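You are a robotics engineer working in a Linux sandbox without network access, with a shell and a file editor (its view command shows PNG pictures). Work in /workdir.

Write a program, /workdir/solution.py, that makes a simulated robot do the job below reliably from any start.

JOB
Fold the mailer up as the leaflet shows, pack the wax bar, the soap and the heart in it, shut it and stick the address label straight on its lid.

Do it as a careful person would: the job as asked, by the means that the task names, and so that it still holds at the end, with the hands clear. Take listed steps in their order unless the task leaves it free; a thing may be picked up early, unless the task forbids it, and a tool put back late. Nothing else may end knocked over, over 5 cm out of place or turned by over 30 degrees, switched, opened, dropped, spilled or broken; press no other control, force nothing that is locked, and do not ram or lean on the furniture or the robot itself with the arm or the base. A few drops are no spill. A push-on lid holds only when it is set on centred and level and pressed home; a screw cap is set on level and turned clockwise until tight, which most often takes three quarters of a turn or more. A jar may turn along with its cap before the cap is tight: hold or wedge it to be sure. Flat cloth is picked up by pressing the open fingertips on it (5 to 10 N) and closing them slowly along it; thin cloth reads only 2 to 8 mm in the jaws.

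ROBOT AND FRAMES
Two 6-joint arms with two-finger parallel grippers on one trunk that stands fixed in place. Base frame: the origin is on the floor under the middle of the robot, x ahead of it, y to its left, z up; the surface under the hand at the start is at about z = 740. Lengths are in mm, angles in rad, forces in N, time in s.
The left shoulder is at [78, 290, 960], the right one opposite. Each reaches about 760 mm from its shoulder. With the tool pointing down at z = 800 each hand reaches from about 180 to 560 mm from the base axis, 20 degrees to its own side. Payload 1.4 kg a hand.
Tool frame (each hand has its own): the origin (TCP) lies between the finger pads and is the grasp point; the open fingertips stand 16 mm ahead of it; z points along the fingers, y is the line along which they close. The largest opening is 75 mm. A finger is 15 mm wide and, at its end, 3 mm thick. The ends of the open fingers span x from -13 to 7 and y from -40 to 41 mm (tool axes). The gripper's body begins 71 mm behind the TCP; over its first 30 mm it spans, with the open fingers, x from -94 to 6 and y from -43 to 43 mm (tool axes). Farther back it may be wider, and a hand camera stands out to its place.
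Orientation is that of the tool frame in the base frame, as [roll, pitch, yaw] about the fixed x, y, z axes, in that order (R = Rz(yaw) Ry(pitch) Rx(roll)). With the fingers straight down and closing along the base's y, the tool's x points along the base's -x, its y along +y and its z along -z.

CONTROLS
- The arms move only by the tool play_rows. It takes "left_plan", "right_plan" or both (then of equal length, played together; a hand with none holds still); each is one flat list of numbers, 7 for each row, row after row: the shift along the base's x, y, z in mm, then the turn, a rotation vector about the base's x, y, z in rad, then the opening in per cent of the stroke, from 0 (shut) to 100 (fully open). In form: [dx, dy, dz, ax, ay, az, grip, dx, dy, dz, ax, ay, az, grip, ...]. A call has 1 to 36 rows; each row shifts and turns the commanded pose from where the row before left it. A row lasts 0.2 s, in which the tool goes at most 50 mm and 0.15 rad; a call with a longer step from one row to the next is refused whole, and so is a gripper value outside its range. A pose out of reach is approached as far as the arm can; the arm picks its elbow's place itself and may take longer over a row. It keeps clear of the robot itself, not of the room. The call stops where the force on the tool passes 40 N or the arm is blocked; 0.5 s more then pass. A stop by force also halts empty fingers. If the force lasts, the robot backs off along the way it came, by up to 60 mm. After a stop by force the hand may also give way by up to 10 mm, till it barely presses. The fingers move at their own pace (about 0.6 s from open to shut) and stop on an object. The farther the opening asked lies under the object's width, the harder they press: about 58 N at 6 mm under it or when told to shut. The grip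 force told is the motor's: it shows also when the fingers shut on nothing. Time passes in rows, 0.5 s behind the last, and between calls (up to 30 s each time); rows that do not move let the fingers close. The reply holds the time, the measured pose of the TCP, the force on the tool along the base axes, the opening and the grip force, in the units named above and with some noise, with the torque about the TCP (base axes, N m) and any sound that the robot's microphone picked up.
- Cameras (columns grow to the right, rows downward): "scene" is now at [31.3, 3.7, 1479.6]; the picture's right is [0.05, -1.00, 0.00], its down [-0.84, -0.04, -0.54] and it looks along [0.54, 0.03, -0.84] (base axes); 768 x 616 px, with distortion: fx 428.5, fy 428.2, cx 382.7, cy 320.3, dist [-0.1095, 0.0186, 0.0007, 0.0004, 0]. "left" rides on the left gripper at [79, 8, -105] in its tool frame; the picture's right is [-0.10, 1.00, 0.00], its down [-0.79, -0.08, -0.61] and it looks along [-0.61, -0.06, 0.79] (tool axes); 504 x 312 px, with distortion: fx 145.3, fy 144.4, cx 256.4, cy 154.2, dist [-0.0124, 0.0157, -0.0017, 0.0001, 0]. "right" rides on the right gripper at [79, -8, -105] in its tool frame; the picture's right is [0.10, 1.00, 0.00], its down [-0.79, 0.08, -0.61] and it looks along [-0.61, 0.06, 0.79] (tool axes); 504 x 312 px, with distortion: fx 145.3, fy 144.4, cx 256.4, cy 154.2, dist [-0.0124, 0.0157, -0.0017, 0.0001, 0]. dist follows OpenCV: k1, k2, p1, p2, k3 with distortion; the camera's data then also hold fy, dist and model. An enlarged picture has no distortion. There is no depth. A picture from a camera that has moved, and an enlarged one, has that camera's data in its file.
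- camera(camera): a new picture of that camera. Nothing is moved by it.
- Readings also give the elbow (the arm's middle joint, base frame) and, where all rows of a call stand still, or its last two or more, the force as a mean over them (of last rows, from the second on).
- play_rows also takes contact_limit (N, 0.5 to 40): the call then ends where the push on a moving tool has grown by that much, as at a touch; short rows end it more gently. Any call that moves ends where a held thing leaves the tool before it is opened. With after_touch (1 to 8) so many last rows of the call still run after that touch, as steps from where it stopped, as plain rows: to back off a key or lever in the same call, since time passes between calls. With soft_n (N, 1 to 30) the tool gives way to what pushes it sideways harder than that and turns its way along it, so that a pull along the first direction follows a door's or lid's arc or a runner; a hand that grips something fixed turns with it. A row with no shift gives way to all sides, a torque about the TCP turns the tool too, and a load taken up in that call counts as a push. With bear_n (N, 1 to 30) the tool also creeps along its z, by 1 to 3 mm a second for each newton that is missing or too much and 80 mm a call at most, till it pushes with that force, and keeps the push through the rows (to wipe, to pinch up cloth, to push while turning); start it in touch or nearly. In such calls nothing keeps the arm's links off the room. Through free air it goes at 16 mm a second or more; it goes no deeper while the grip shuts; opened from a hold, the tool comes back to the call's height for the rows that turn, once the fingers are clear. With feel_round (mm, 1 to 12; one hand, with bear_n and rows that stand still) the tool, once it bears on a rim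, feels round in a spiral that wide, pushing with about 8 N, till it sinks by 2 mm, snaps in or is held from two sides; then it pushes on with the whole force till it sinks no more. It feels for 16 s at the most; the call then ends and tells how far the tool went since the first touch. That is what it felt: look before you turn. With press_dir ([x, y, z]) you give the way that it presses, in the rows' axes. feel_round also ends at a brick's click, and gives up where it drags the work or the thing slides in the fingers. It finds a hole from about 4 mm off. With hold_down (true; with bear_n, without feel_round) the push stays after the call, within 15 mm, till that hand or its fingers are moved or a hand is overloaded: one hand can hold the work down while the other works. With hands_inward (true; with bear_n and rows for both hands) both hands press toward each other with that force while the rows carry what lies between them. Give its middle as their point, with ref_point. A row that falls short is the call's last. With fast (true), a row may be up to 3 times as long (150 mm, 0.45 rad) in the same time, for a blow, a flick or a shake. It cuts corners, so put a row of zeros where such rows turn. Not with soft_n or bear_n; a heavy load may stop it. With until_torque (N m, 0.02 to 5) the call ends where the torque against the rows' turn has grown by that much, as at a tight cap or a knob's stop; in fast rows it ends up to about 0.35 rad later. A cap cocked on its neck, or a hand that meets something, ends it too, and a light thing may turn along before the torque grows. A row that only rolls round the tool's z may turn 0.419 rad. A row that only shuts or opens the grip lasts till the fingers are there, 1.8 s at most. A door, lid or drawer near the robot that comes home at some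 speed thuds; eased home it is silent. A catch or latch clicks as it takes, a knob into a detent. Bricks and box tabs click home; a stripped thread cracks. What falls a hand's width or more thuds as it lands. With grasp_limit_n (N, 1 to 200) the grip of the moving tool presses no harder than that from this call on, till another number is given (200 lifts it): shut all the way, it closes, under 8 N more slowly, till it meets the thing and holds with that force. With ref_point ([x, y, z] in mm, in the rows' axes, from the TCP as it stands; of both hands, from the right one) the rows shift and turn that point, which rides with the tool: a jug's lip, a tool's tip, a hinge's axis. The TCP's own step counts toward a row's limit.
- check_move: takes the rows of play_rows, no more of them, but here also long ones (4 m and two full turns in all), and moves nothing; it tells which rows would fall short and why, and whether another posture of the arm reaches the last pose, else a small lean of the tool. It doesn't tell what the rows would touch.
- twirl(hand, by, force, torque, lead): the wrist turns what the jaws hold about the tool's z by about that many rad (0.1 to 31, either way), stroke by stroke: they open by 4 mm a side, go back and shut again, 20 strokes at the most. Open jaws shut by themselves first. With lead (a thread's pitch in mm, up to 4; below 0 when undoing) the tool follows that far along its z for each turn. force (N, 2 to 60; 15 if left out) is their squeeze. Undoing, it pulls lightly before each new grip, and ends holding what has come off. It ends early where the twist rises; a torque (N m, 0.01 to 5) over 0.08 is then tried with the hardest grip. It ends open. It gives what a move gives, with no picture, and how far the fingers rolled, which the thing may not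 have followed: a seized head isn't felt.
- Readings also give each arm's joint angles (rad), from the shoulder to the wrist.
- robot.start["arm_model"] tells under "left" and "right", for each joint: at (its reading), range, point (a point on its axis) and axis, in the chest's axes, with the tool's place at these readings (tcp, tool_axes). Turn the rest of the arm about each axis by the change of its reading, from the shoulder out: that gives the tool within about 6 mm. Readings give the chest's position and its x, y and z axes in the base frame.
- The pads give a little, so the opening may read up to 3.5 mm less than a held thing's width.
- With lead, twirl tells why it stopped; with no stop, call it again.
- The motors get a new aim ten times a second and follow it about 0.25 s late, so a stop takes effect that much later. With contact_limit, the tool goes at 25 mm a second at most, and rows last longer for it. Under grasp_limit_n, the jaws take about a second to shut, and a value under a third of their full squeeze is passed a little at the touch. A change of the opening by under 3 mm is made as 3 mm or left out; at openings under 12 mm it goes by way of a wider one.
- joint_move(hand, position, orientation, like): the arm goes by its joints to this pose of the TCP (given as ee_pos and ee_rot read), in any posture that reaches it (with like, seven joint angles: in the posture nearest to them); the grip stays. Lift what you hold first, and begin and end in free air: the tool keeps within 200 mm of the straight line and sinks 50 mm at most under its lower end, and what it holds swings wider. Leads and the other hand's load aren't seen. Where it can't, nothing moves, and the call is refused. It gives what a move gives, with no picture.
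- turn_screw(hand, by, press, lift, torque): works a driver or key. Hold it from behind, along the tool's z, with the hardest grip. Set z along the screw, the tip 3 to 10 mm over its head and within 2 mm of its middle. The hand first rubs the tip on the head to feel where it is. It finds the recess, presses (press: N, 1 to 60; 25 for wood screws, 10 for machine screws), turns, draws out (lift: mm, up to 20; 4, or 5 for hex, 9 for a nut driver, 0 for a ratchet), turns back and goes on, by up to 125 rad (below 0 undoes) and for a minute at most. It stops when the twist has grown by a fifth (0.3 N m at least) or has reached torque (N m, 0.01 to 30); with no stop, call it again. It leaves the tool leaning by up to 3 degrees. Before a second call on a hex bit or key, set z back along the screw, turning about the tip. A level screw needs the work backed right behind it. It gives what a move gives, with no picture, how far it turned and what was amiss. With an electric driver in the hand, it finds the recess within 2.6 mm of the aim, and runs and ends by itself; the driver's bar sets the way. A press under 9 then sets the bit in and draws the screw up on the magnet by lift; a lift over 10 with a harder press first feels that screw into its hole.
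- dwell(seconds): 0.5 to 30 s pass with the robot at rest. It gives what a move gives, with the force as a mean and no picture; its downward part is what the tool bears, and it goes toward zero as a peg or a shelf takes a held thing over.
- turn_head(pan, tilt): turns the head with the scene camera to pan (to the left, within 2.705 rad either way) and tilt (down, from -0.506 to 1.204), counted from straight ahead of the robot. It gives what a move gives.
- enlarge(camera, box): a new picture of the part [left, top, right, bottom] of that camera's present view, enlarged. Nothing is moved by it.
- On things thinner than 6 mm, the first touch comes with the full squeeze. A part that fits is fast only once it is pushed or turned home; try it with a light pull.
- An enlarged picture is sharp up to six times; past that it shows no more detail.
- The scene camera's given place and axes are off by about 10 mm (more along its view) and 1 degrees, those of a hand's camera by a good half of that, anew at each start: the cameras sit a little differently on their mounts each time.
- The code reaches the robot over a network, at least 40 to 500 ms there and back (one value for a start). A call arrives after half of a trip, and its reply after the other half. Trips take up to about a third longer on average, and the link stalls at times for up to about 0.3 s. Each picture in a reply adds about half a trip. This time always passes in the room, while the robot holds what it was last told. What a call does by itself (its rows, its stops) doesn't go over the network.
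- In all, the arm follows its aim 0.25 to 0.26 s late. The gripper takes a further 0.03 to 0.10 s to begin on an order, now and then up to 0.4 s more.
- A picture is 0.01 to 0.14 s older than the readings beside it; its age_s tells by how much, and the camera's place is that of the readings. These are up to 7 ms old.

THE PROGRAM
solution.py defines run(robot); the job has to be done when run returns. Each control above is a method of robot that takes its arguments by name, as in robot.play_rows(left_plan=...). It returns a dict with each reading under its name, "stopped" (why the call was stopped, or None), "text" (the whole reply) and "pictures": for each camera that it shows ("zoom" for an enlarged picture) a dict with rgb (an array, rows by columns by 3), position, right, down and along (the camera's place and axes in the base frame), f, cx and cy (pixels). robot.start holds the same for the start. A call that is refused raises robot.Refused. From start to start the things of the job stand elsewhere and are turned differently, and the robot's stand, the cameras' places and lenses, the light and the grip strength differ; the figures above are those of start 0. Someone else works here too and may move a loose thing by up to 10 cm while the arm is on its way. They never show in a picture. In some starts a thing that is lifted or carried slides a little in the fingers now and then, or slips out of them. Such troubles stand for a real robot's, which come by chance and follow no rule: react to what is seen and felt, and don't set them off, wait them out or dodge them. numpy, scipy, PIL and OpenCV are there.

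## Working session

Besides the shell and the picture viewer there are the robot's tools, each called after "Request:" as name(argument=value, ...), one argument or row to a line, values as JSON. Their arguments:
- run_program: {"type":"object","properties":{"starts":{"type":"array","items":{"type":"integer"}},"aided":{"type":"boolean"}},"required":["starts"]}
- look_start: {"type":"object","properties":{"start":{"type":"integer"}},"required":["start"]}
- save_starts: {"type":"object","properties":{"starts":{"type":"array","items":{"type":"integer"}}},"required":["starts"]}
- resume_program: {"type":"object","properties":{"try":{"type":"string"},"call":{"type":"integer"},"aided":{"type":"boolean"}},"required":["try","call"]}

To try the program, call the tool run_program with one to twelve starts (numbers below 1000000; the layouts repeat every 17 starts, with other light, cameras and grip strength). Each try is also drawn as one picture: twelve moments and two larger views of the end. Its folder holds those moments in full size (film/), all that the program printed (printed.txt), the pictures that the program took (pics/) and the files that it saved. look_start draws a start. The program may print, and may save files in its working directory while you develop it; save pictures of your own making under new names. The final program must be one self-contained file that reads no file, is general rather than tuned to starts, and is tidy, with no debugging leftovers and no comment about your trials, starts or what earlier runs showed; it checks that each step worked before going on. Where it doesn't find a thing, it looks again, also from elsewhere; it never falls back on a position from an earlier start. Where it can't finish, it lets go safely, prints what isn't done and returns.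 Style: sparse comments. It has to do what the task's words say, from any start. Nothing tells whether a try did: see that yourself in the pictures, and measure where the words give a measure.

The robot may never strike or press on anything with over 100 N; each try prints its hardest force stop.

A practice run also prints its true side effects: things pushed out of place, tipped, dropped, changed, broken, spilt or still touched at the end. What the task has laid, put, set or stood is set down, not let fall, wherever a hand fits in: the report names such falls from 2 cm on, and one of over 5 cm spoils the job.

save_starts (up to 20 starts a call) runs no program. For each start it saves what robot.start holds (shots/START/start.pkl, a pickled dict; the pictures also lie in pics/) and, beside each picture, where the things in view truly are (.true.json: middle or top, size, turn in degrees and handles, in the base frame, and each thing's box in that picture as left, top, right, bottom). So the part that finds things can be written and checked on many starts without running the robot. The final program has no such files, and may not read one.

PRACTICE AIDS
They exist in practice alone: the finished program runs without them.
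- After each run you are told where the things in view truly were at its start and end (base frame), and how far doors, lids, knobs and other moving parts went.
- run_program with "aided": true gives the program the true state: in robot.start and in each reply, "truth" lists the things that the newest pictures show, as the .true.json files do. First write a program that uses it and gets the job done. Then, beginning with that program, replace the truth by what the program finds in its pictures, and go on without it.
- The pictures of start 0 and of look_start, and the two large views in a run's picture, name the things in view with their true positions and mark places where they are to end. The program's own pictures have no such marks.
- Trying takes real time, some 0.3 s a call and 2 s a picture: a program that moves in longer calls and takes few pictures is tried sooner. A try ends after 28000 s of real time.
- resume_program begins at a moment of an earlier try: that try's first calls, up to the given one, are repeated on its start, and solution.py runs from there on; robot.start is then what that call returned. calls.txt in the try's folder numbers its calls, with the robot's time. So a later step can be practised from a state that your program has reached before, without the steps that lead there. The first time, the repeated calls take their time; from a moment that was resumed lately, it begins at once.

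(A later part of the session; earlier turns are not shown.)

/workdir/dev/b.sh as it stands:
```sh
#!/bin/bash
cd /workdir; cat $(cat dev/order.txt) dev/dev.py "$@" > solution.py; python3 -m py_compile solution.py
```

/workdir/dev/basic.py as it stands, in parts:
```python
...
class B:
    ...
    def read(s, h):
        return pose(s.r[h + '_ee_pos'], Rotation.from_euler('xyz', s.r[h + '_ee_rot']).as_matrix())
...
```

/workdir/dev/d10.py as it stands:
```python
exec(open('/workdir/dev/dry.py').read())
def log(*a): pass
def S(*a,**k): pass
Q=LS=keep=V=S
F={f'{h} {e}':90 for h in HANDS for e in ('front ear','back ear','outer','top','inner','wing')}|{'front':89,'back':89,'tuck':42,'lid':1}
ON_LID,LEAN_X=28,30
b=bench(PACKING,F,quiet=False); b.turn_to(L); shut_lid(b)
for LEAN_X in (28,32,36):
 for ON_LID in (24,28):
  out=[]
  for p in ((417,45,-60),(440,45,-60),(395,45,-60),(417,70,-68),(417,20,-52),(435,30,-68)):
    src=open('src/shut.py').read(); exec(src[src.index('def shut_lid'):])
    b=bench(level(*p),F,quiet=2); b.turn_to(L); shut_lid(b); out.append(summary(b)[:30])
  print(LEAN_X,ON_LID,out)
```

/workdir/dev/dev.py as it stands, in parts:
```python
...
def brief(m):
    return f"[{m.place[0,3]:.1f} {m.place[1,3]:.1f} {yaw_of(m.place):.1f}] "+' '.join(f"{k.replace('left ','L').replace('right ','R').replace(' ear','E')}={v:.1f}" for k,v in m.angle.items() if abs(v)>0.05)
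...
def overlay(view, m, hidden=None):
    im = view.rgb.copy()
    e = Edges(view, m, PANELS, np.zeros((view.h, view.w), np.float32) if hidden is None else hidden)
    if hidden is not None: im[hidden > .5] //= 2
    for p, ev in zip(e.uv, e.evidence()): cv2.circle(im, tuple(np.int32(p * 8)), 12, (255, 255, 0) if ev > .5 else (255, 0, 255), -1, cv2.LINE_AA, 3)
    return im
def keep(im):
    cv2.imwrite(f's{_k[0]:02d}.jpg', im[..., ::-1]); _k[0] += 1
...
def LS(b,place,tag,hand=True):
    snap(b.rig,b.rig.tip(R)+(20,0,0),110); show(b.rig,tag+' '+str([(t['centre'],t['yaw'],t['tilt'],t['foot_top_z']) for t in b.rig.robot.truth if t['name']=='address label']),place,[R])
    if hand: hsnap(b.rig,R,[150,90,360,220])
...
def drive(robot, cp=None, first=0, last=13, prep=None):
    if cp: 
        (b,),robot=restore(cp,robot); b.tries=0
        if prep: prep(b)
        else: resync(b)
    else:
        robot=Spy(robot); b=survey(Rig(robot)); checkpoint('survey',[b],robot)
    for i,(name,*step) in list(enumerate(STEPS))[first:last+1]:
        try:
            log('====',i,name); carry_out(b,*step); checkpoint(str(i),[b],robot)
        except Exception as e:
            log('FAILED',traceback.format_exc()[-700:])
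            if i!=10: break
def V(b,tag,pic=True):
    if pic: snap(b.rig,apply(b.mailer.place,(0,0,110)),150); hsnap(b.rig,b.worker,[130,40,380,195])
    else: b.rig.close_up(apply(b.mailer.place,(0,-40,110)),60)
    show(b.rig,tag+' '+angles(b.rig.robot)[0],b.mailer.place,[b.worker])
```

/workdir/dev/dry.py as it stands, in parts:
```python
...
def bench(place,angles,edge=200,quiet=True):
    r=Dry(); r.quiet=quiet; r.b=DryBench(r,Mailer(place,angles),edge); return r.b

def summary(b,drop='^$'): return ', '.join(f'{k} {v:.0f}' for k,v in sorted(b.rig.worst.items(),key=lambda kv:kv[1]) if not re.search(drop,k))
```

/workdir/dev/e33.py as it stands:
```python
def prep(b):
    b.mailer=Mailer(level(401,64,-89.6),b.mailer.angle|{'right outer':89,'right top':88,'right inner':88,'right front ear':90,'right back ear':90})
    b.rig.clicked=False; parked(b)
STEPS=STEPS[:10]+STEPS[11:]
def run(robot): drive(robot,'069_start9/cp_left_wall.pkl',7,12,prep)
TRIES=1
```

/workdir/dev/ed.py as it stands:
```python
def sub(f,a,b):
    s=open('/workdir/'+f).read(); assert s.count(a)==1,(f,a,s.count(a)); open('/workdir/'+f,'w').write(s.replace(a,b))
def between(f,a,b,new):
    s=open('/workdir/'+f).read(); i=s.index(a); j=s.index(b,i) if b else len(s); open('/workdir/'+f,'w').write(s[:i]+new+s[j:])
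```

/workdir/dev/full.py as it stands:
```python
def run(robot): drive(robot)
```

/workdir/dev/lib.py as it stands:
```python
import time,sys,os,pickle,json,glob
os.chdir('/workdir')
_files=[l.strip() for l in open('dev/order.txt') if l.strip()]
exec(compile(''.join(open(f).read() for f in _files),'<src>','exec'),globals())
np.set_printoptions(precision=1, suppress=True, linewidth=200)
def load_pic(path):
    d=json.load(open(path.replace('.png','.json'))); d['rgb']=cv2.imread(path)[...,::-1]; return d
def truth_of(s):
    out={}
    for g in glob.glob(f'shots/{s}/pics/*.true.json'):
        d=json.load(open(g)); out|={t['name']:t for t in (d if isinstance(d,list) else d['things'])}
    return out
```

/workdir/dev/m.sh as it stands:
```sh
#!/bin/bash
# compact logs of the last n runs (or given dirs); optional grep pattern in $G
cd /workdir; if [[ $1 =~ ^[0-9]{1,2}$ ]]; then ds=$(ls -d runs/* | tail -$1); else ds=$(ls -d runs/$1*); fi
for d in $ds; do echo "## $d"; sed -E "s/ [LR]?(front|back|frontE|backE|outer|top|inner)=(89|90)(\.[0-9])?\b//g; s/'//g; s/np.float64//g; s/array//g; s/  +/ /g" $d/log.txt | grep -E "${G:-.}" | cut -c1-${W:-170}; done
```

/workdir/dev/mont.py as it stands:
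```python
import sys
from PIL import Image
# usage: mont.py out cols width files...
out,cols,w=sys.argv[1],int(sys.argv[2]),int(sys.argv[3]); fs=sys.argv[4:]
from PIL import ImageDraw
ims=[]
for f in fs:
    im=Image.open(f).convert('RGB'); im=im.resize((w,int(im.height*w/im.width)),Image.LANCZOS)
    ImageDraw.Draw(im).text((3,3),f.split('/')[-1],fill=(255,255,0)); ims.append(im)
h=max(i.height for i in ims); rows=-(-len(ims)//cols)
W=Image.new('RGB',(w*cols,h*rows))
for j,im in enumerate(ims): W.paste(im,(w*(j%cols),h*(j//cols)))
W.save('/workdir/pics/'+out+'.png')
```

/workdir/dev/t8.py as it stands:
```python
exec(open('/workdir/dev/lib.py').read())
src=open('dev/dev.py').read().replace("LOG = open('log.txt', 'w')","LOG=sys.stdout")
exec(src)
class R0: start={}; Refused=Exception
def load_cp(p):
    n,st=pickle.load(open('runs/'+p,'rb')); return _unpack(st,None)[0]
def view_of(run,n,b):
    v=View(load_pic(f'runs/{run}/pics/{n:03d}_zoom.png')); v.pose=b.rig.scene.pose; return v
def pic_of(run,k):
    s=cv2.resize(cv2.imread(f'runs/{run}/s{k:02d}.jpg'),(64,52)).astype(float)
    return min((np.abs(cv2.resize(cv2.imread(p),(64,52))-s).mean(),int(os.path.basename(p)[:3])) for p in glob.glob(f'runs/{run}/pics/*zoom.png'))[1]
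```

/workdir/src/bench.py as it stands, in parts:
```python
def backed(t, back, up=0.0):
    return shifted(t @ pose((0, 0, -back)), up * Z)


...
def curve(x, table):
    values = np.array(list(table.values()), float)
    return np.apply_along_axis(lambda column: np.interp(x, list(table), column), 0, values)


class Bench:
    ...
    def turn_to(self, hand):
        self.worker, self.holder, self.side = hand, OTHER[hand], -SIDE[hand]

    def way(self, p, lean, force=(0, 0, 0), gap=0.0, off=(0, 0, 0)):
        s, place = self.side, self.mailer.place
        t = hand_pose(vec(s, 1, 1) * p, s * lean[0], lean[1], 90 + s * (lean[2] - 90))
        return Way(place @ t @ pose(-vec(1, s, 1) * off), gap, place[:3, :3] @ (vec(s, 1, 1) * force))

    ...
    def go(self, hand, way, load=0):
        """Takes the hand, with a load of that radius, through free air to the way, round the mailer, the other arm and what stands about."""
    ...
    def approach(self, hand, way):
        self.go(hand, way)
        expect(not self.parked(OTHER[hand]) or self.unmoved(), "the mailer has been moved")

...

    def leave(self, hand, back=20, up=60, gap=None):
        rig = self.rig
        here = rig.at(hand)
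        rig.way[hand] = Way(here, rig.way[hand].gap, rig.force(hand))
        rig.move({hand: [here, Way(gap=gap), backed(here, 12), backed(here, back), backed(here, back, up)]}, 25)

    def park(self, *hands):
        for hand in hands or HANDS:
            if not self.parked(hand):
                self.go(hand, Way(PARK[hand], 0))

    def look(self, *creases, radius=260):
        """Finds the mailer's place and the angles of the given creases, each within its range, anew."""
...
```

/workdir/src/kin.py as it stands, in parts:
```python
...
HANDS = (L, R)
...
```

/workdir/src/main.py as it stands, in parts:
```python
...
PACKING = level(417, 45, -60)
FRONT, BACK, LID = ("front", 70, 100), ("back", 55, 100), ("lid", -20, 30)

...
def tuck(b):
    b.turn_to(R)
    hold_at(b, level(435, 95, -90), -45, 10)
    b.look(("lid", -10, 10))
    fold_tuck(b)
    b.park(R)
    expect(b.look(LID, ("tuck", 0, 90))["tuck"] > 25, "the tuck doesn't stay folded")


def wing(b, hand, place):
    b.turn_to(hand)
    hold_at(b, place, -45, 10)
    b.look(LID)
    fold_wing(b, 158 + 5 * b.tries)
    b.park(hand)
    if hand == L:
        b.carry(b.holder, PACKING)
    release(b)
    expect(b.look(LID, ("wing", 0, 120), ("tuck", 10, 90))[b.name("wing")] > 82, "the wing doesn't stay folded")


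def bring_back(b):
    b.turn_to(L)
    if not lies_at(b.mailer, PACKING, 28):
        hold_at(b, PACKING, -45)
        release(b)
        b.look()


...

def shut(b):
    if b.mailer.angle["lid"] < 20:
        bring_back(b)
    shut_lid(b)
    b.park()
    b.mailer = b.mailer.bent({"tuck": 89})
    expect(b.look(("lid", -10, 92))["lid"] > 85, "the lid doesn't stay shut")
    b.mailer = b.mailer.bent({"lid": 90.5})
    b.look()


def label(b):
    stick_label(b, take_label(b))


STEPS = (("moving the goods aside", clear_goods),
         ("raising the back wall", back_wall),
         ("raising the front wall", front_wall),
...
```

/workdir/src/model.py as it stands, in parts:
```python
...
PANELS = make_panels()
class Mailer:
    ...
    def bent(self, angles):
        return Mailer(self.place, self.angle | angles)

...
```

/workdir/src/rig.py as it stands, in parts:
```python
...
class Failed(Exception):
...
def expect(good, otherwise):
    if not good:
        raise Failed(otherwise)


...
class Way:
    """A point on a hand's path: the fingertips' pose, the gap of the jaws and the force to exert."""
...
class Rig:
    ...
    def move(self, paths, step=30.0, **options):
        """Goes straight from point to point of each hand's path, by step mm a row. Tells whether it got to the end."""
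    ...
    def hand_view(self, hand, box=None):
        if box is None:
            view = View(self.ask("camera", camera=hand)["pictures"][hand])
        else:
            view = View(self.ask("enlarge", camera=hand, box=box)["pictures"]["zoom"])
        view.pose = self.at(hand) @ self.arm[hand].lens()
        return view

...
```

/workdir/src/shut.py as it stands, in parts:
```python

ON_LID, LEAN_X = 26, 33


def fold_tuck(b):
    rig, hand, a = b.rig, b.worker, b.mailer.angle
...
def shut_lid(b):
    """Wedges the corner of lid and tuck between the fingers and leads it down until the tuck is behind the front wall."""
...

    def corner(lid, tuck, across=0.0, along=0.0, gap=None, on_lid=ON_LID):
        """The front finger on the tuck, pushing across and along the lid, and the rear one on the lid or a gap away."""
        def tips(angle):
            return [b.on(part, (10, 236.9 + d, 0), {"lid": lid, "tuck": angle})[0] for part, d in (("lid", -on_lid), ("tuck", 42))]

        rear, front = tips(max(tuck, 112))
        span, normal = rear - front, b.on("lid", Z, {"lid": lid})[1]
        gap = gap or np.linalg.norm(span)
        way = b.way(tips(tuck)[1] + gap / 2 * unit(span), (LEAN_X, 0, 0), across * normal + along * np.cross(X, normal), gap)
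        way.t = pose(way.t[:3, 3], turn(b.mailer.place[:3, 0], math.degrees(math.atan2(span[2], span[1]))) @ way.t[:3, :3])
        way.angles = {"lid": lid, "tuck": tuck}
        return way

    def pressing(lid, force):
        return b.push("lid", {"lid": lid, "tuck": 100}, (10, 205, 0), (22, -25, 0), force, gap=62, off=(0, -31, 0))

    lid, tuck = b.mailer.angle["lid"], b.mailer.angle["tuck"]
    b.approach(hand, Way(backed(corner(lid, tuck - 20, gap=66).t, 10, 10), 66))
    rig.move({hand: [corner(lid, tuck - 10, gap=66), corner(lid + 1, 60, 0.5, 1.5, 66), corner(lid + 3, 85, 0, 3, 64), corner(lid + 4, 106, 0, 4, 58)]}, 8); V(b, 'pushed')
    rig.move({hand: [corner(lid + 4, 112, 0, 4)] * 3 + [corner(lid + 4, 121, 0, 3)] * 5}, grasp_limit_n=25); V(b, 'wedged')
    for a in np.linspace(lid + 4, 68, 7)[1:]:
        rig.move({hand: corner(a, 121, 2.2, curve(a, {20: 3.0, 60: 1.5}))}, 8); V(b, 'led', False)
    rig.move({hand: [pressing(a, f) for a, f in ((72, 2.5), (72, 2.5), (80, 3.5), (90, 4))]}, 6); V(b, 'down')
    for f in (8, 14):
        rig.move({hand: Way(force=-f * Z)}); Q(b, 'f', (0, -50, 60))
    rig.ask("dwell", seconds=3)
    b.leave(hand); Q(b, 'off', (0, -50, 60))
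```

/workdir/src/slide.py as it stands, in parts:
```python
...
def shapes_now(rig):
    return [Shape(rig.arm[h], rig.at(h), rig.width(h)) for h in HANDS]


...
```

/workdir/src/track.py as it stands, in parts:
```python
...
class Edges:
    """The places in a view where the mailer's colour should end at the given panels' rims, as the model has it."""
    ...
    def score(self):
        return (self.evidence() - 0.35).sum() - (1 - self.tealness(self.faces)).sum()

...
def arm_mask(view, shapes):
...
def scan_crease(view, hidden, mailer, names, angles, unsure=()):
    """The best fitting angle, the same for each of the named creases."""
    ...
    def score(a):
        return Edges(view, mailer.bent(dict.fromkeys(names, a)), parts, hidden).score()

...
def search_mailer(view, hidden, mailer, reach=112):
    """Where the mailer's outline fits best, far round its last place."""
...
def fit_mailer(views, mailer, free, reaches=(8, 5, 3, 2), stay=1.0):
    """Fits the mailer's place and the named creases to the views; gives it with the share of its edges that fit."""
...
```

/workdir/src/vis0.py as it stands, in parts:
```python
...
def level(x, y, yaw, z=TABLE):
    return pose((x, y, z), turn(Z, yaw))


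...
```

```bash
cd /workdir; W=230 dev/m.sh 073 | sed -E 's/ [LR]?(outer|top|inner|frontE|backE)=[0-9]+\.[0-9]//g' | awk '/==== 8/,0' | head -90
```

```text
==== 8 folding the right wing
look 0.53 [389.0 51.1 -89.8] front=87.6 back=88.5 lid=13.4 tuck=87.1 @=(396, 52, 742, -90, 0)
381 pinch Rlid wing=6 @=(397, 52, 742, -90, 0) R[122.7 41.2 130.8] e[-1.3 -5.1 -2. ] f[-0.1 1.1 -0. ] g2.5
383 twist Rlid wing=82 lid=10 R[ 92.7 9.4 123.8] e[-2.1 -1.6 -1.6] f[ 0.2 0.3 -0.2] g2.5
385 free Rlid wing=42 @=(397, 53, 742, -89, 0) R[141.3 -1.9 143.8] e[ 1. 1.1 -1.1] f[ 1.3 -1.6 0.8] g30.5
go right 11 0.0
396 wing L[-45.9 -60.6 35.4] e[-2.6 -3.5 -2.9] f[ 0. 0.2 -9.6] g2.7 R[ 47.4 30.5 118.6] e[1.7 1.6 1.7] f[-2.2 2.6 -0.9] g0.0
397 snap 6 Rlid wing=150 lid=1
399 rest Rlid wing=87 R[124.2 2.5 136.4] e[ 0.7 0.4 -1.7] f[ 1. -0.9 0.5] g0.0
look 0.71 [390.2 51.7 -89.7] front=87.6 back=88.5 lid=5.5 tuck=46.4 Rwing=87.8 @=(397, 52, 741, -90, 0)
CHECKPOINT 8 call 403 t 938.3 cpu 9
==== 9 folding the left wing
go right 12 0.0
look 0.79 [390.1 51.8 -89.7] front=87.6 back=88.5 lid=5.5 tuck=46.4 Rwing=87.8 
look 0.72 [375.6 -44.5 -89.8] front=87.6 back=88.5 lid=5.7 tuck=46.4 Rwing=87.8 @=(383, -44, 742, -90, 1)
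414 pinch Llid wing=3 @=(383, -44, 742, -90, 0) L[-125.3 51.6 130. ] e[-1.3 -3.9 -4.1] f[-0.4 0.3 0.4] g2.4
416 twist Llid wing=80 @=(383, -45, 742, -90, 1) L[-93.9 14.4 126.1] e[ 0.8 -5.1 -5.4] f[-0.5 0.8 0.2] g2.5
418 free Llid wing=40 @=(383, -45, 742, -90, 0) L[-142.4 10.5 153.2] e[-0.9 1.2 0.5] f[ 0.1 -0.1 -0.1] g30.5
go left 2 0.0
429 wing L[-47.4 36.5 121.3] e[-1.7 0.3 0.6] f[ 2.4 2.9 -1.7] g0.0 R[ 47.7 -62.3 35.2] e[ 2.4 -6. -3.1] f[ 0.6 0.1 -9.5] g2.7
430 snap 10 Llid wing=149 lid=-3 @=(383, -45, 741, -90, 0)
432 rest Llid wing=87 @=(383, -45, 742, -90, 0) L[-125.4 10.9 144.4] e[-2. 1.9 -0.7] f[ 0.2 -0.1 -0.2] g0.0
look 0.63 [419.0 45.1 -60.4] front=87.6 back=88.5 lid=8.7 tuck=96.0 Lwing=85.1 Rwing=87.8 @=(426, 45, 741, -60, 0)
CHECKPOINT 9 call 437 t 1016.5 cpu 13
==== 10 shutting the lid
look 0.61 [419.3 26.3 -59.9] front=87.6 back=88.5 lid=8.7 tuck=96.0 Lwing=85.1 Rwing=87.8 tuck flap=51 lid=3 @=(426, 27, 741, -60, 0)
RETRY the mailer has been moved
FAILED Traceback (most recent call last):
 File "solution.py", line 2122, in drive
 log(====,i,name); carry_out(b,*step); checkpoint(str(i),[b],robot)
 ~~~~~~~~~^^^^^^^^^
 File "solution.py", line 1999, in carry_out
 raise Failed("it failed again and again")
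<run_path>.Failed: it failed again and again
==== 11 sticking the label on
label [ 566.6 -361.9 815. ] -81.34 0.95
(0, 1) 25.0
label [ 564.8 -359.1 817.3] -81.03 0.98
449 snap 14 tuck flap=49 @=(423, 25, 741, -59, 0)
449 up [([569.0, -362.0, 879.0], -81.0, 50, [847.0, 911.0])] R[ 0.8 -28.2 88. ] e[ 0.8 -0.2 -2. ] f[ 0. -0.5 0.5] g0.1
go right 4 0.0
look 0.48 [389.7 69.1 -57.9] front=87.6 back=88.5 lid=8.7 tuck=96.0 Lwing=85.1 Rwing=87.8 lid=1 @=(396, 69, 741, -58, 0)
go right 2 0.0
look 0.45 [396.7 72.7 -58.2] front=87.6 back=88.5 lid=8.7 tuck=96.0 Lwing=85.1 Rwing=87.8 
in hand 0.67 [ 6.1 -15.1 -0.2] [-11.2 -2.1 -4.1]
in hand 0.69 [ 1.3 -13.7 -1.1] [-11.7 -2.6 -1.5]
460 snap 19 
460 lying [([406.0, 47.0, 792.0], -54.0, 34, [769.0, 816.0])] R[ -1.1 -36.6 5.2] e[ 2.7 -2.8 -2.1] f[-1.1 3.4 -1.4] g0.1
go left 1 0.0
465 snap 20 back=91 lid=8 @=(354, 23, 741, -51, 0)
465 off [([340.0, 3.0, 804.0], -94.0, 94, [762.0, 847.0])] R[ -0.9 -82.6 39.8] e[ 2.8 -1.6 -2.8] f[-0.5 2.1 -1. ] g14.1
go right 3 0.0
go left 2 0.0
478 end L[-402.3 74.9 220.1] e[-0.2 -1. 0.1] f[-0. 0.1 0. ] g0.0 R[ 365.1 -406.2 222.7] e[ 5.4 -3.2 2.7] f[-0.2 0.2 -2.1] g0.0
479 snap 21 Rlid wing=70 @=(303, -12, 741, -57, 0)
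CHECKPOINT 11 call 479 t 1106.2 cpu 18
==== 12 checking the label
look 0.54 [296.8 -11.5 -57.7] front=87.6 back=88.5 lid=8.7 tuck=96.0 Lwing=85.1 Rwing=87.8 
on lid 0.14 [ 20.2 -13.8 64. ] -47.24
RETRY the label is not all on the lid
FAILED Traceback (most recent call last):
 File "solution.py", line 2122, in drive
 log(====,i,name); carry_out(b,*step); checkpoint(str(i),[b],robot)
 ~~~~~~~~~^^^^^^^^^
 File "solution.py", line 1999, in carry_out
 raise Failed("it failed again and again")
<run_path>.Failed: it failed again and again
```

View /workdir/runs/073_start9/film.png

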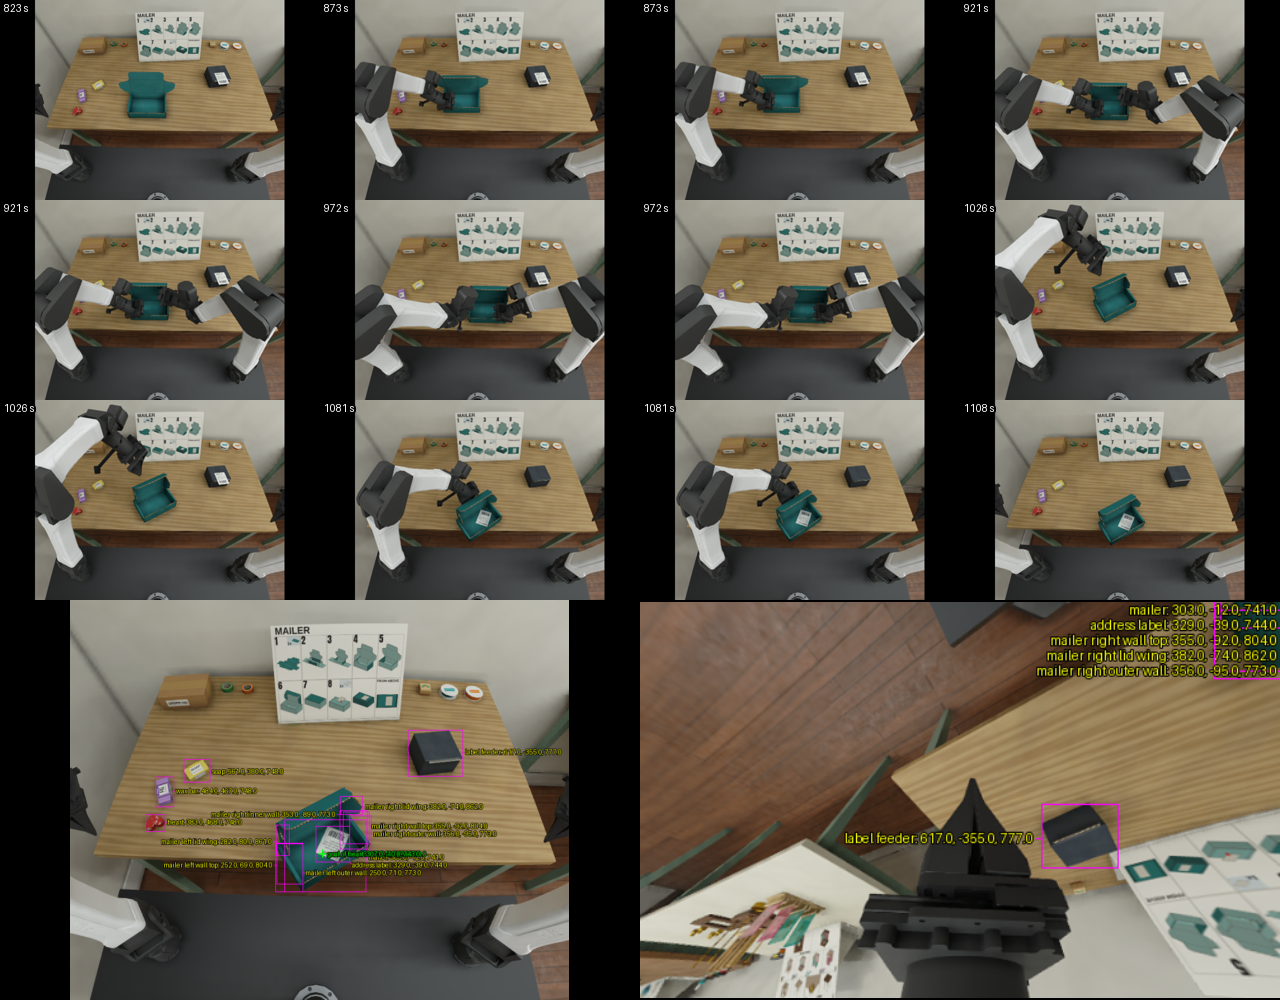

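```bash
cd /workdir; python3 - <<'E'
exec(open('dev/ed.py').read())
sub('src/main.py','("lid", -20, 30)','("lid", -12, 14)')
sub('src/main.py','''    expect(b.look(LID, ("tuck", 0, 90))["tuck"] > 25, "the tuck doesn't stay folded")
''','''    expect(b.look(LID, ("tuck", 0, 56))["tuck"] > 25, "the tuck doesn't stay folded")
    b.mailer = b.mailer.bent({"tuck": 48})
''')
sub('src/main.py','("wing", 0, 120), ("tuck", 10, 90))','("wing", 0, 110))')
sub('src/shut.py','''    lid, tuck = b.mailer.angle["lid"], b.mailer.angle["tuck"]
    b.approach(hand, Way(backed(corner(lid, tuck - 20, gap=66).t, 10, 10), 66))
    rig.move({hand: [corner(lid, tuck - 10, gap=66),''','''    lid = b.mailer.angle["lid"]
    b.approach(hand, Way(backed(corner(lid, 22, gap=66).t, 10, 10), 66))
    rig.move({hand: [corner(lid, 35, gap=66),''')
sub('dev/dev.py',"            if i!=10: break","            break")
E
sed -i 's/^TRIES=1/TRIES=2/' dev/e33.py; python3 dev/d10.py | head -4; dev/b.sh dev/e33.py
```

```text
L[-15  80 227] q[ 16  42  49  77  57 -35] J 
L[-10  68 204] q[ 18  39  59  69  57 -34]  
L[-10  54 191] q[ 19  35  69  61  58 -32]  
L[-10  43 173] q[ 21  32  78  54  60 -31]  
```

Request:
resume_program(
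  try="069_start9",
  call=425,
  aided=true,
)

```text
start 9: the program ran to its end; ended at 1096 s after 151 calls; force stops 0; side effects: none; picture: runs/074_start9/film.png
truly, at the start (base frame, mm): mailer middle [396.0, -48.0, 741.0], turned -78.0 degrees; wax bar middle [411.0, 388.0, 748.0], turned -70.0 degrees; mailer inside top [400.0, -48.0, 743.0], turned -78.0 degrees; soap middle [561.0, 380.0, 748.0], turned -51.0 degrees; heart middle [442.0, 232.0, 748.0], turned -10.0 degrees; address label middle [577.0, -362.0, 815.0], turned -81.0 degrees; mailer left inner wall middle [354.0, 146.0, 741.0], turned to 0.0 degrees (shut 90.0, open 0.0); mailer left wall top middle [361.0, 113.0, 741.0], turned to 0.0 degrees (shut 90.0, open 0.0); mailer left outer wall middle [368.0, 79.0, 741.0], turned to -0.0 degrees (shut 90.0, open 0.0); mailer left front ear middle [283.0, 51.0, 741.0], turned to -0.0 degrees (shut 90.0, open 0.0); mailer left back ear middle [457.0, 89.0, 741.0], turned to 0.0 degrees (shut 90.0, open 0.0); mailer right inner wall middle [438.0, -243.0, 741.0], turned to 0.0 degrees (shut 90.0, open 0.0); mailer right front ear middle [334.0, -186.0, 741.0], turned to -0.0 degrees (shut 90.0, open 0.0); mailer left lid wing middle [549.0, 97.0, 741.0], turned to 0.0 degrees (shut 90.0, open 0.0); mailer right wall top middle [430.0, -210.0, 741.0], turned to 0.0 degrees (shut 90.0, open 0.0); mailer right outer wall middle [423.0, -176.0, 741.0], turned to -0.0 degrees (shut 90.0, open 0.0)
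truly, at the end (base frame, mm): mailer middle [416.0, 37.0, 741.0], turned -54.0 degrees; wax bar middle [484.0, 467.0, 748.0], turned 22.0 degrees; mailer inside top [419.0, 39.0, 743.0], turned -54.0 degrees; soap middle [561.0, 380.0, 748.0], turned -51.0 degrees; heart middle [383.0, 468.0, 748.0], turned 120.0 degrees; address label middle [577.0, -362.0, 815.0], turned -81.0 degrees; mailer left wall top middle [359.0, 114.0, 804.0], turned to 90.8 degrees (shut 90.0, open 0.0); mailer left outer wall middle [357.0, 116.0, 773.0], turned to 89.6 degrees (shut 90.0, open 0.0); mailer left inner wall middle [362.0, 110.0, 773.0], turned to 88.5 degrees (shut 90.0, open 0.0); mailer left lid wing middle [365.0, 108.0, 779.0], turned to 89.1 degrees (shut 90.0, open 0.0); mailer left front ear middle [333.0, 94.0, 772.0], turned to 89.5 degrees (shut 90.0, open 0.0); label feeder middle [617.0, -355.0, 777.0], turned -81.0 degrees
truly, parts that move: mailer left inner wall turns from 90 (shut) to 0 (open) degrees: 0 at the start, 0 to 88.5 on the way, 88.5 at the end; mailer left wall top turns from 90 (shut) to 0 (open) degrees: 0 at the start, 0 to 90.9 on the way, 90.8 at the end; mailer left outer wall turns from 90 (shut) to 0 (open) degrees: -0 at the start, -0 to 89.6 on the way, 89.6 at the end; mailer left front ear turns from 90 (shut) to 0 (open) degrees: -0 at the start, -0 to 89.5 on the way, 89.5 at the end; mailer left back ear turns from 90 (shut) to 0 (open) degrees: 0 at the start, 0 to 89.5 on the way, 89.5 at the end; mailer right inner wall turns from 90 (shut) to 0 (open) degrees: 0 at the start, 0 to 86.8 on the way, 86.8 at the end; mailer right front ear turns from 90 (shut) to 0 (open) degrees: -0 at the start, -0 to 89.5 on the way, 89.5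 at the end; mailer left lid wing turns from 90 (shut) to 0 (open) degrees: 0 at the start, 0 to 151 on the way, 89.1 at the end
Trouble: the lid doesn't stay shut
Trouble: the lid doesn't stay shut
```

```bash
cd /workdir; W=230 dev/m.sh 074 | sed -E 's/ [LR]?(outer|top|inner|frontE|backE)=[0-9]+\.[0-9]//g' | grep -E -A100 '==== 7' | grep -vE 'pinch|twist|free|rest|wing L|go ' | head -64; ls runs/074_start9/s*.jpg | tail -30 | tr '\n' ' '
```

```text
==== 7 folding the tuck
look 0.53 [401.7 64.0 -89.5] front=87.6 back=88.5 Rtop=93 Rinner=87
look 0.75 [433.5 95.3 -89.7] front=87.6 back=88.5 lid=2.0 @=(441, 96, 742, -90, 0)
368 over tuck flap=88 @=(441, 97, 741, -89, 0) R[ 48.4 39.2 178.4] e[-1.6 -4.3 -2.3] f[-1.6 3. -0.1] g2.4
368 over L[-45.4 -60.8 37.1] e[-0.4 -2. -1.3] f[-0.4 0.1 -9.8] g2.8 R[ 48.4 39.2 178.4] e[-1.6 -4.3 -2.3] f[-1.6 3. -0.1] g2.4
369 snap 3 
371 back tuck flap=48 @=(441, 97, 742, -89, 1) R[ 49.7 34.1 196.7] e[-0.3 -1. -2.7] f[ 0.7 -0.3 0.4] g2.4
look 0.77 [433.9 95.7 -89.4] front=87.6 back=88.5 lid=5.0 tuck=46.1 
CHECKPOINT 7 call 374 t 872.4 cpu 3
==== 8 folding the right wing
look 0.68 [389.6 52.0 -89.7] front=87.6 back=88.5 lid=4.2 tuck=48.0 @=(397, 53, 742, -90, 0)
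397 snap 6 Rlid wing=149 lid=-4
look 0.7 [391.1 52.9 -89.4] front=87.6 back=88.5 lid=0.7 tuck=48.0 Rwing=87.1 @=(398, 54, 741, -89, 0)
CHECKPOINT 8 call 403 t 934.8 cpu 6
==== 9 folding the left wing
look 0.79 [391.0 53.0 -89.5] front=87.6 back=88.5 lid=0.7 tuck=48.0 Rwing=87.1 lid=-1
look 0.75 [376.1 -42.6 -89.6] front=87.6 back=88.5 lid=1.7 tuck=48.0 Rwing=87.1 @=(384, -42, 742, -90, 1)
430 snap 10 Llid wing=151 lid=-4 @=(384, -44, 741, -90, 0)
look 0.74 [418.9 43.1 -60.5] front=87.6 back=88.5 lid=0.9 tuck=48.0 Lwing=87.9 Rwing=87.1 @=(426, 43, 741, -60, 0)
CHECKPOINT 9 call 437 t 1012.9 cpu 9
==== 10 shutting the lid
look 0.75 [418.8 43.1 -60.5] front=87.6 back=88.5 lid=0.9 tuck=48.0 Lwing=87.9 Rwing=87.1 lid=-1
441 snap 13 tuck flap=102 lid=10
442 hsnap 14 
442 pushed L[-11.2 33.7 162.1] e[-1.2 -8.4 2. ] f[-0.1 1.3 -4.9] g57.8
444 snap 15 tuck flap=120 back=91
445 hsnap 16 
445 wedged L[-11.3 29.4 158. ] e[-1.3 -8.2 3.2] f[ 0.7 1.6 -4.8] g38.6
447 led tuck flap=123 lid=16 L[-10.2 13. 147.2] e[-0.2 -8.4 -1.8] f[-0.3 -0.3 -3.5] g38.6
449 led lid=26 L[-10.6 -1. 137.9] e[-0.6 -7.6 -2.5] f[ 0.1 0.4 -3.7] g38.6
451 led lid=36 L[-11. -12.9 126.4] e[-1. -6.6 -2.9] f[ 0.5 0.9 -3.8] g38.8
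453 led lid=47 L[-11.3 -21.4 111.4] e[-1.3 -4.3 -4.6] f[-0.5 0.3 -2.3] g38.8
455 led lid=57 @=(428, 44, 741, -60, 0) L[-11.6 -28.2 95.4] e[-1.6 -3. -5.6] f[-0.5 0.2 -1.5] g38.9
457 led lid=67 @=(429, 45, 741, -60, 0) L[-12. -31.9 79.2] e[-2. -1.4 -5.5] f[-0.3 0.4 -1.3] g38.9
459 snap 17 tuck flap=90 lid=89 Rlid wing=89
460 hsnap 18 
460 down L[ -7.9 -51.3 53.2] e[-0.4 -0.9 -1.9] f[-0.2 -0.2 -3.3] g62.0
462 f tuck flap=88 lid=91 @=(428, 46, 741, -60, 0) L[ -9.7 -51.2 50.5] e[-2.2 -0.8 -4.6] f[-0.7 -0.6 -6.1] g62.2
464 f L[ -9.5 -52.4 50.4] e[-2. -2. -4.7] f[ -0.5 -0.6 -12.5] g62.4
467 off L[-16.3 -59.2 127. ] e[ 0.5 0.6 -0.4] f[-0.1 -0.2 0.3] g61.9
look 0.45 [420.6 45.7 -60.5] front=87.6 back=88.5 lid=35.6 tuck=89.0 Lwing=87.9 Rwing=87.1 
RETRY the lid doesnt stay shut
look 0.46 [420.7 45.8 -60.5] front=87.6 back=88.5 lid=35.6 tuck=89.0 Lwing=87.9 Rwing=87.1 
look 0.49 [420.7 45.7 -60.5] front=87.6 back=88.5 lid=35.6 tuck=89.0 Lwing=87.9 Rwing=87.1 
474 snap 22 
475 hsnap 23 
475 pushed L[-25. -2.9 119.8] e[-15. 6.2 -12.7] f[-0.3 -0.2 0.5] g58.9
477 snap 24 
478 hsnap 25 
478 wedged L[-22.3 -6.8 115.9] e[-12.3 3. -9.7] f[ 0.4 0.2 -0.5] g37.9
480 led L[-22.2 -24.8 100. ] e[-12.2 -10.2 -19.5] f[ 0.7 0.4 -0.4] g37.9
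482 led L[-22.9 -26.8 93.5] e[-12.9 -7.9 -19.7] f[ 0.1 -0. 0.3] g37.9
484 led L[-21.6 -29.1 88.8] e[-11.6 -6.4 -17.6] f[-0.2 0.1 0.1] g37.9
486 led L[-21.1 -31.3 81.3] e[-11.1 -5.4 -18.1] f[0.3 0.2 0.2] g37.9
488 led L[-18.1 -31.6 78.7] e[ -8.1 -3.1 -13.4] f[ 0.3 0.3 -0.5] g37.9
490 led @=(433, 45, 741, -60, 0) L[-15.1 -30.1 79.5] e[-5.1 0.3 -5.1] f[ 0.8 0.8 -1.5] g37.9
492 snap 26 @=(415, 37, 741, -54, 0)
493 hsnap 27 
493 down L[-10.2 -45.6 76.1] e[-2.7 4.8 21. ] f[ 4.8 4.2 -14.4] g61.6
495 f L[ -9.9 -44.2 76.3] e[-2.4 6.2 21.2] f[ 4.3 3.8 -17.9] g61.5
497 f @=(415, 37, 742, -54, 0) L[ -9.3 -43.2 76.4] e[-1.8 7.2 21.3] f[ 4. 3.6 -23.6] g61.0
500 off @=(416, 37, 741, -54, 0) L[-17.8 -52.2 153.9] e[-1.9 1.3 1.1] f[-0.1 -0. -0.2] g62.2
look 0.41 [408.6 36.3 -53.6] front=87.6 back=88.5 lid=33.0 tuck=89.0 Lwing=87.9 Rwing=87.1 
RETRY the lid doesnt stay shut
runs/074_start9/s00.jpg runs/074_start9/s01.jpg runs/074_start9/s02.jpg runs/074_start9/s03.jpg runs/074_start9/s04.jpg runs/074_start9/s05.jpg runs/074_start9/s06.jpg runs/074_start9/s07.jpg runs/074_start9/s08.jpg runs/074_start9/s09.jpg runs/074_start9/s10.jpg runs/074_start9/s11.jpg runs/074_start9/s12.jpg runs/074_start9/s13.jpg runs/074_start9/s14.jpg runs/074_start9/s15.jpg runs/074_start9/s16.jpg runs/074_start9/s17.jpg runs/074_start9/s18.jpg runs/074_start9/s19.jpg runs/074_start9/s20.jpg runs/074_start9/s21.jpg runs/074_start9/s22.jpg runs/074_start9/s23.jpg runs/074_start9/s24.jpg runs/074_start9/s25.jpg runs/074_start9/s26.jpg runs/074_start9/s27.jpg runs/074_start9/s28.jpg 
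```

```bash
cd /workdir; python3 dev/mont.py a 3 520 runs/074_start9/s{15,16,17,18,19,22}.jpg
```

```text
(no output)
```

View /workdir/pics/a.png

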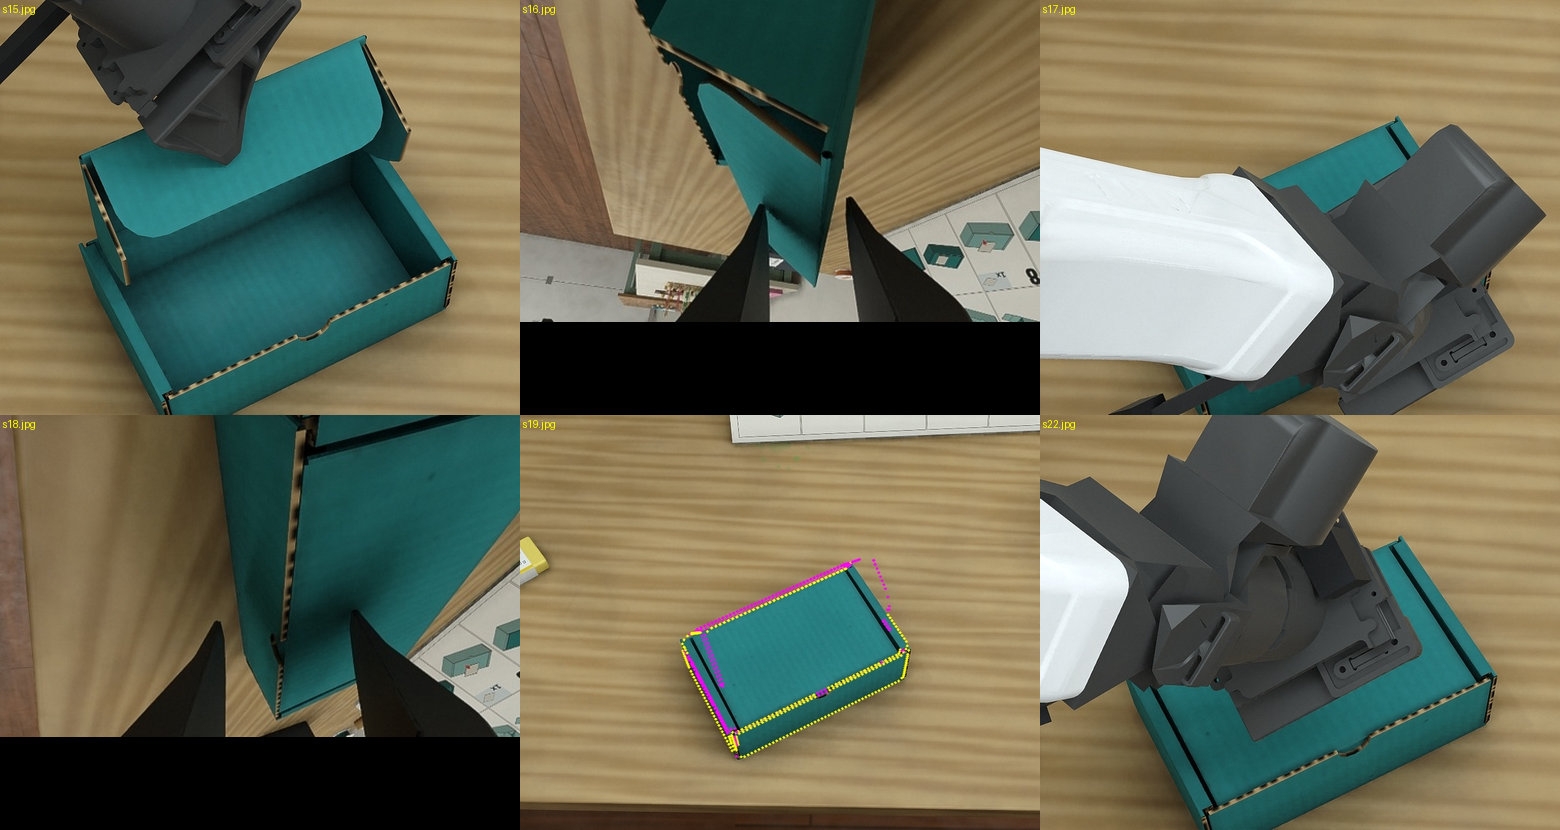

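```bash
cd /workdir; cat > dev/t9.py <<'E'
exec(open('/workdir/dev/t8.py').read())
def test(run,cp,k):
    b=load_cp(f'{run}/{cp}'); n=pic_of(run,k); v=view_of(run,n,b); hid=np.zeros((v.h,v.w),np.float32)
    m=b.mailer.bent({'lid':90.5,'tuck':89}); m,sh=fit_mailer([(v,hid)],search_mailer(v,hid,m),[],(14,8,5,3,2))
    print(run,k,round(sh,2),brief(m)[:22])
    for tuck in (50,89):
        print('  ',tuck,[round(Edges(v,m.bent({'lid':a,'tuck':tuck}),PANELS,hid).score()) for a in range(10,91,4)])
test('074_start9','cp_9.pkl',19); test('074_start9','cp_9.pkl',28)
for k in (89,101): test('072_start33','cp_10.pkl',k)
E
python3 dev/t9.py; python3 dev/mont.py a 4 400 runs/072_start33/s{88,89,90,101}.jpg
```

```text
074_start9 19 0.39 [420.5 45.8 -60.6] fro
   50 [-127, -121, -55, -118, -88, -74, -95, -15, -2, 22, 31, 21, -10, -19, 0, -6, -37, -38, -57, -63, -35]
   89 [-92, -90, -71, -66, -54, -49, -59, -26, -7, -1, 6, 17, 23, -22, -17, -61, -47, -42, 30, 23, 43]
074_start9 28 0.44 [408.6 36.6 -53.9] fro
   50 [-112, -109, -112, -89, -80, -58, -20, 6, 15, 29, 37, -3, -6, -13, 14, -26, -18, -47, -35, -26, -14]
   89 [-82, -66, -59, -64, -36, -44, 35, 3, -5, 8, 12, 18, 27, -10, -34, -47, -28, -19, 51, 60, 67]
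072_start33 89 0.34 [416.9 46.6 -60.0] fro
   50 [-41, -53, -60, -63, -55, -46, -75, -80, -70, -66, -70, -99, -84, -79, -70, -108, -105, -124, -135, -136, -129]
   89 [-2, -9, -20, -24, -27, -35, -90, -103, -92, -92, -88, -84, -101, -103, -113, -127, -117, -124, -109, -63, -58]
072_start33 101 0.24 [359.3 12.2 -27.9] fro
   50 [-242, -225, -200, -62, -56, -39, -43, -37, -28, 15, 20, 51, 114, 54, 10, 8, 2, -16, -17, -31, -39]
   89 [-207, -186, -181, -58, -59, -54, -60, -59, -50, -33, -2, -19, 14, -19, -25, -25, -27, -33, -31, -57, -66]
```

View /workdir/pics/a.png

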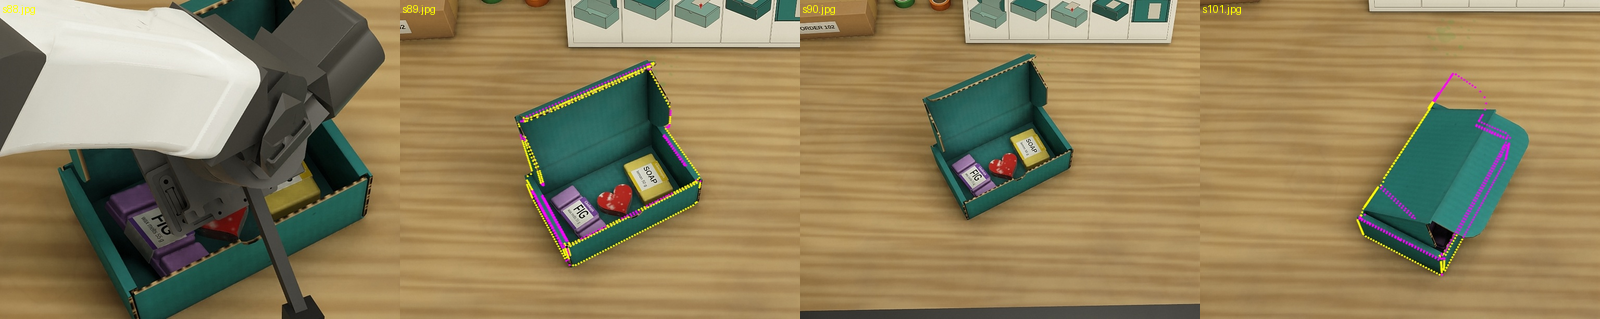

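```bash
cd /workdir; python3 - <<'E'
exec(open('dev/ed.py').read())
between('src/main.py','def shut(b):','def label(b):','''def shut(b):
    expect(b.mailer.angle["lid"] < 25, "the lid has sprung back half way")
    bring_back(b)
    shut_lid(b)
    b.go(L, b.way((110, 0, 190), (45, 0, 0), gap=62))
    from_side = b.rig.hand_view(L, [130, 30, 380, 185])
    hidden = arm_mask(from_side, shapes_now(b.rig))
    b.park()
    b.mailer = b.mailer.bent({"lid": 90.5, "tuck": 89})
    b.look()
    lid = scan_crease(from_side, hidden, b.mailer, ["lid"], (0, 90), ["tuck"]).angle["lid"]; log('lid', lid); keep(overlay(from_side, b.mailer, hidden))
    if lid < 75:
        b.mailer = b.mailer.bent({"lid": lid})
        raise Failed("the lid doesn't stay shut")


''')
sub('src/shut.py','ON_LID, LEAN_X = 26, 33\n\n\n','')
sub('src/shut.py',', gap=None, on_lid=ON_LID):',', gap=None):')
sub('src/shut.py','("lid", -on_lid)','("lid", -26)')
sub('src/shut.py','(LEAN_X, 0, 0)','(33, 0, 0)')
sub('src/shut.py',"""    for a in np.linspace(lid + 4, 68, 7)[1:]:
        rig.move({hand: corner(a, 121, 2.2, curve(a, {20: 3.0, 60: 1.5}))}, 8); V(b, 'led', False)
""","""    rig.move({hand: [corner(a, 121, 2.2, curve(a, {20: 3.0, 60: 1.5})) for a in np.linspace(lid + 4, 68, 7)[1:]]}, 6); V(b, 'led', False)
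""")
sub('src/shut.py',"        way.angles = {\"lid\": lid, \"tuck\": tuck}\n","")
sub('src/shut.py',"V(b, 'pushed')","V(b, 'pushed', False)")
sub('src/shut.py',"V(b, 'wedged')","V(b, 'wedged', False)")
sub('src/shut.py',"V(b, 'down')","V(b, 'down', False)")
E
grep -n "def between" -A6 dev/ed.py; sed -n '/^def shut(b)/,/^STEPS/p' src/main.py
cat > dev/d10.py <<'E'
exec(open('/workdir/dev/dry.py').read())
def log(*a): pass
def S(*a,**k): pass
Q=LS=keep=V=S
F={f'{h} {e}':90 for h in HANDS for e in ('front ear','back ear','outer','top','inner','wing')}|{'front':89,'back':89,'tuck':89,'lid':90}
for p in ((417,45,-60),(440,45,-60),(395,45,-60),(417,70,-68),(417,20,-52),(435,30,-68)):
    b=bench(level(*p),F,quiet=2); b.turn_to(L); b.go(L, b.way((110, 0, 190), (45, 0, 0), gap=62)); print(summary(b))
E
python3 dev/d10.py
```

```text
3:def between(f,a,b,new):
4-    s=open('/workdir/'+f).read(); i=s.index(a); j=s.index(b,i) if b else len(s); open('/workdir/'+f,'w').write(s[:i]+new+s[j:])
def shut(b):
    expect(b.mailer.angle["lid"] < 25, "the lid has sprung back half way")
    bring_back(b)
    shut_lid(b)
    b.go(L, b.way((110, 0, 190), (45, 0, 0), gap=62))
    from_side = b.rig.hand_view(L, [130, 30, 380, 185])
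    hidden = arm_mask(from_side, shapes_now(b.rig))
    b.park()
    b.mailer = b.mailer.bent({"lid": 90.5, "tuck": 89})
    b.look()
    lid = scan_crease(from_side, hidden, b.mailer, ["lid"], (0, 90), ["tuck"]).angle["lid"]; log('lid', lid); keep(overlay(from_side, b.mailer, hidden))
    if lid < 75:
        b.mailer = b.mailer.bent({"lid": lid})
        raise Failed("the lid doesn't stay shut")


def label(b):
    stick_label(b, take_label(b))


STEPS = (("moving the goods aside", clear_goods),
```

```bash
cd /workdir; dev/b.sh dev/full.py
```

```text
(no output)
```

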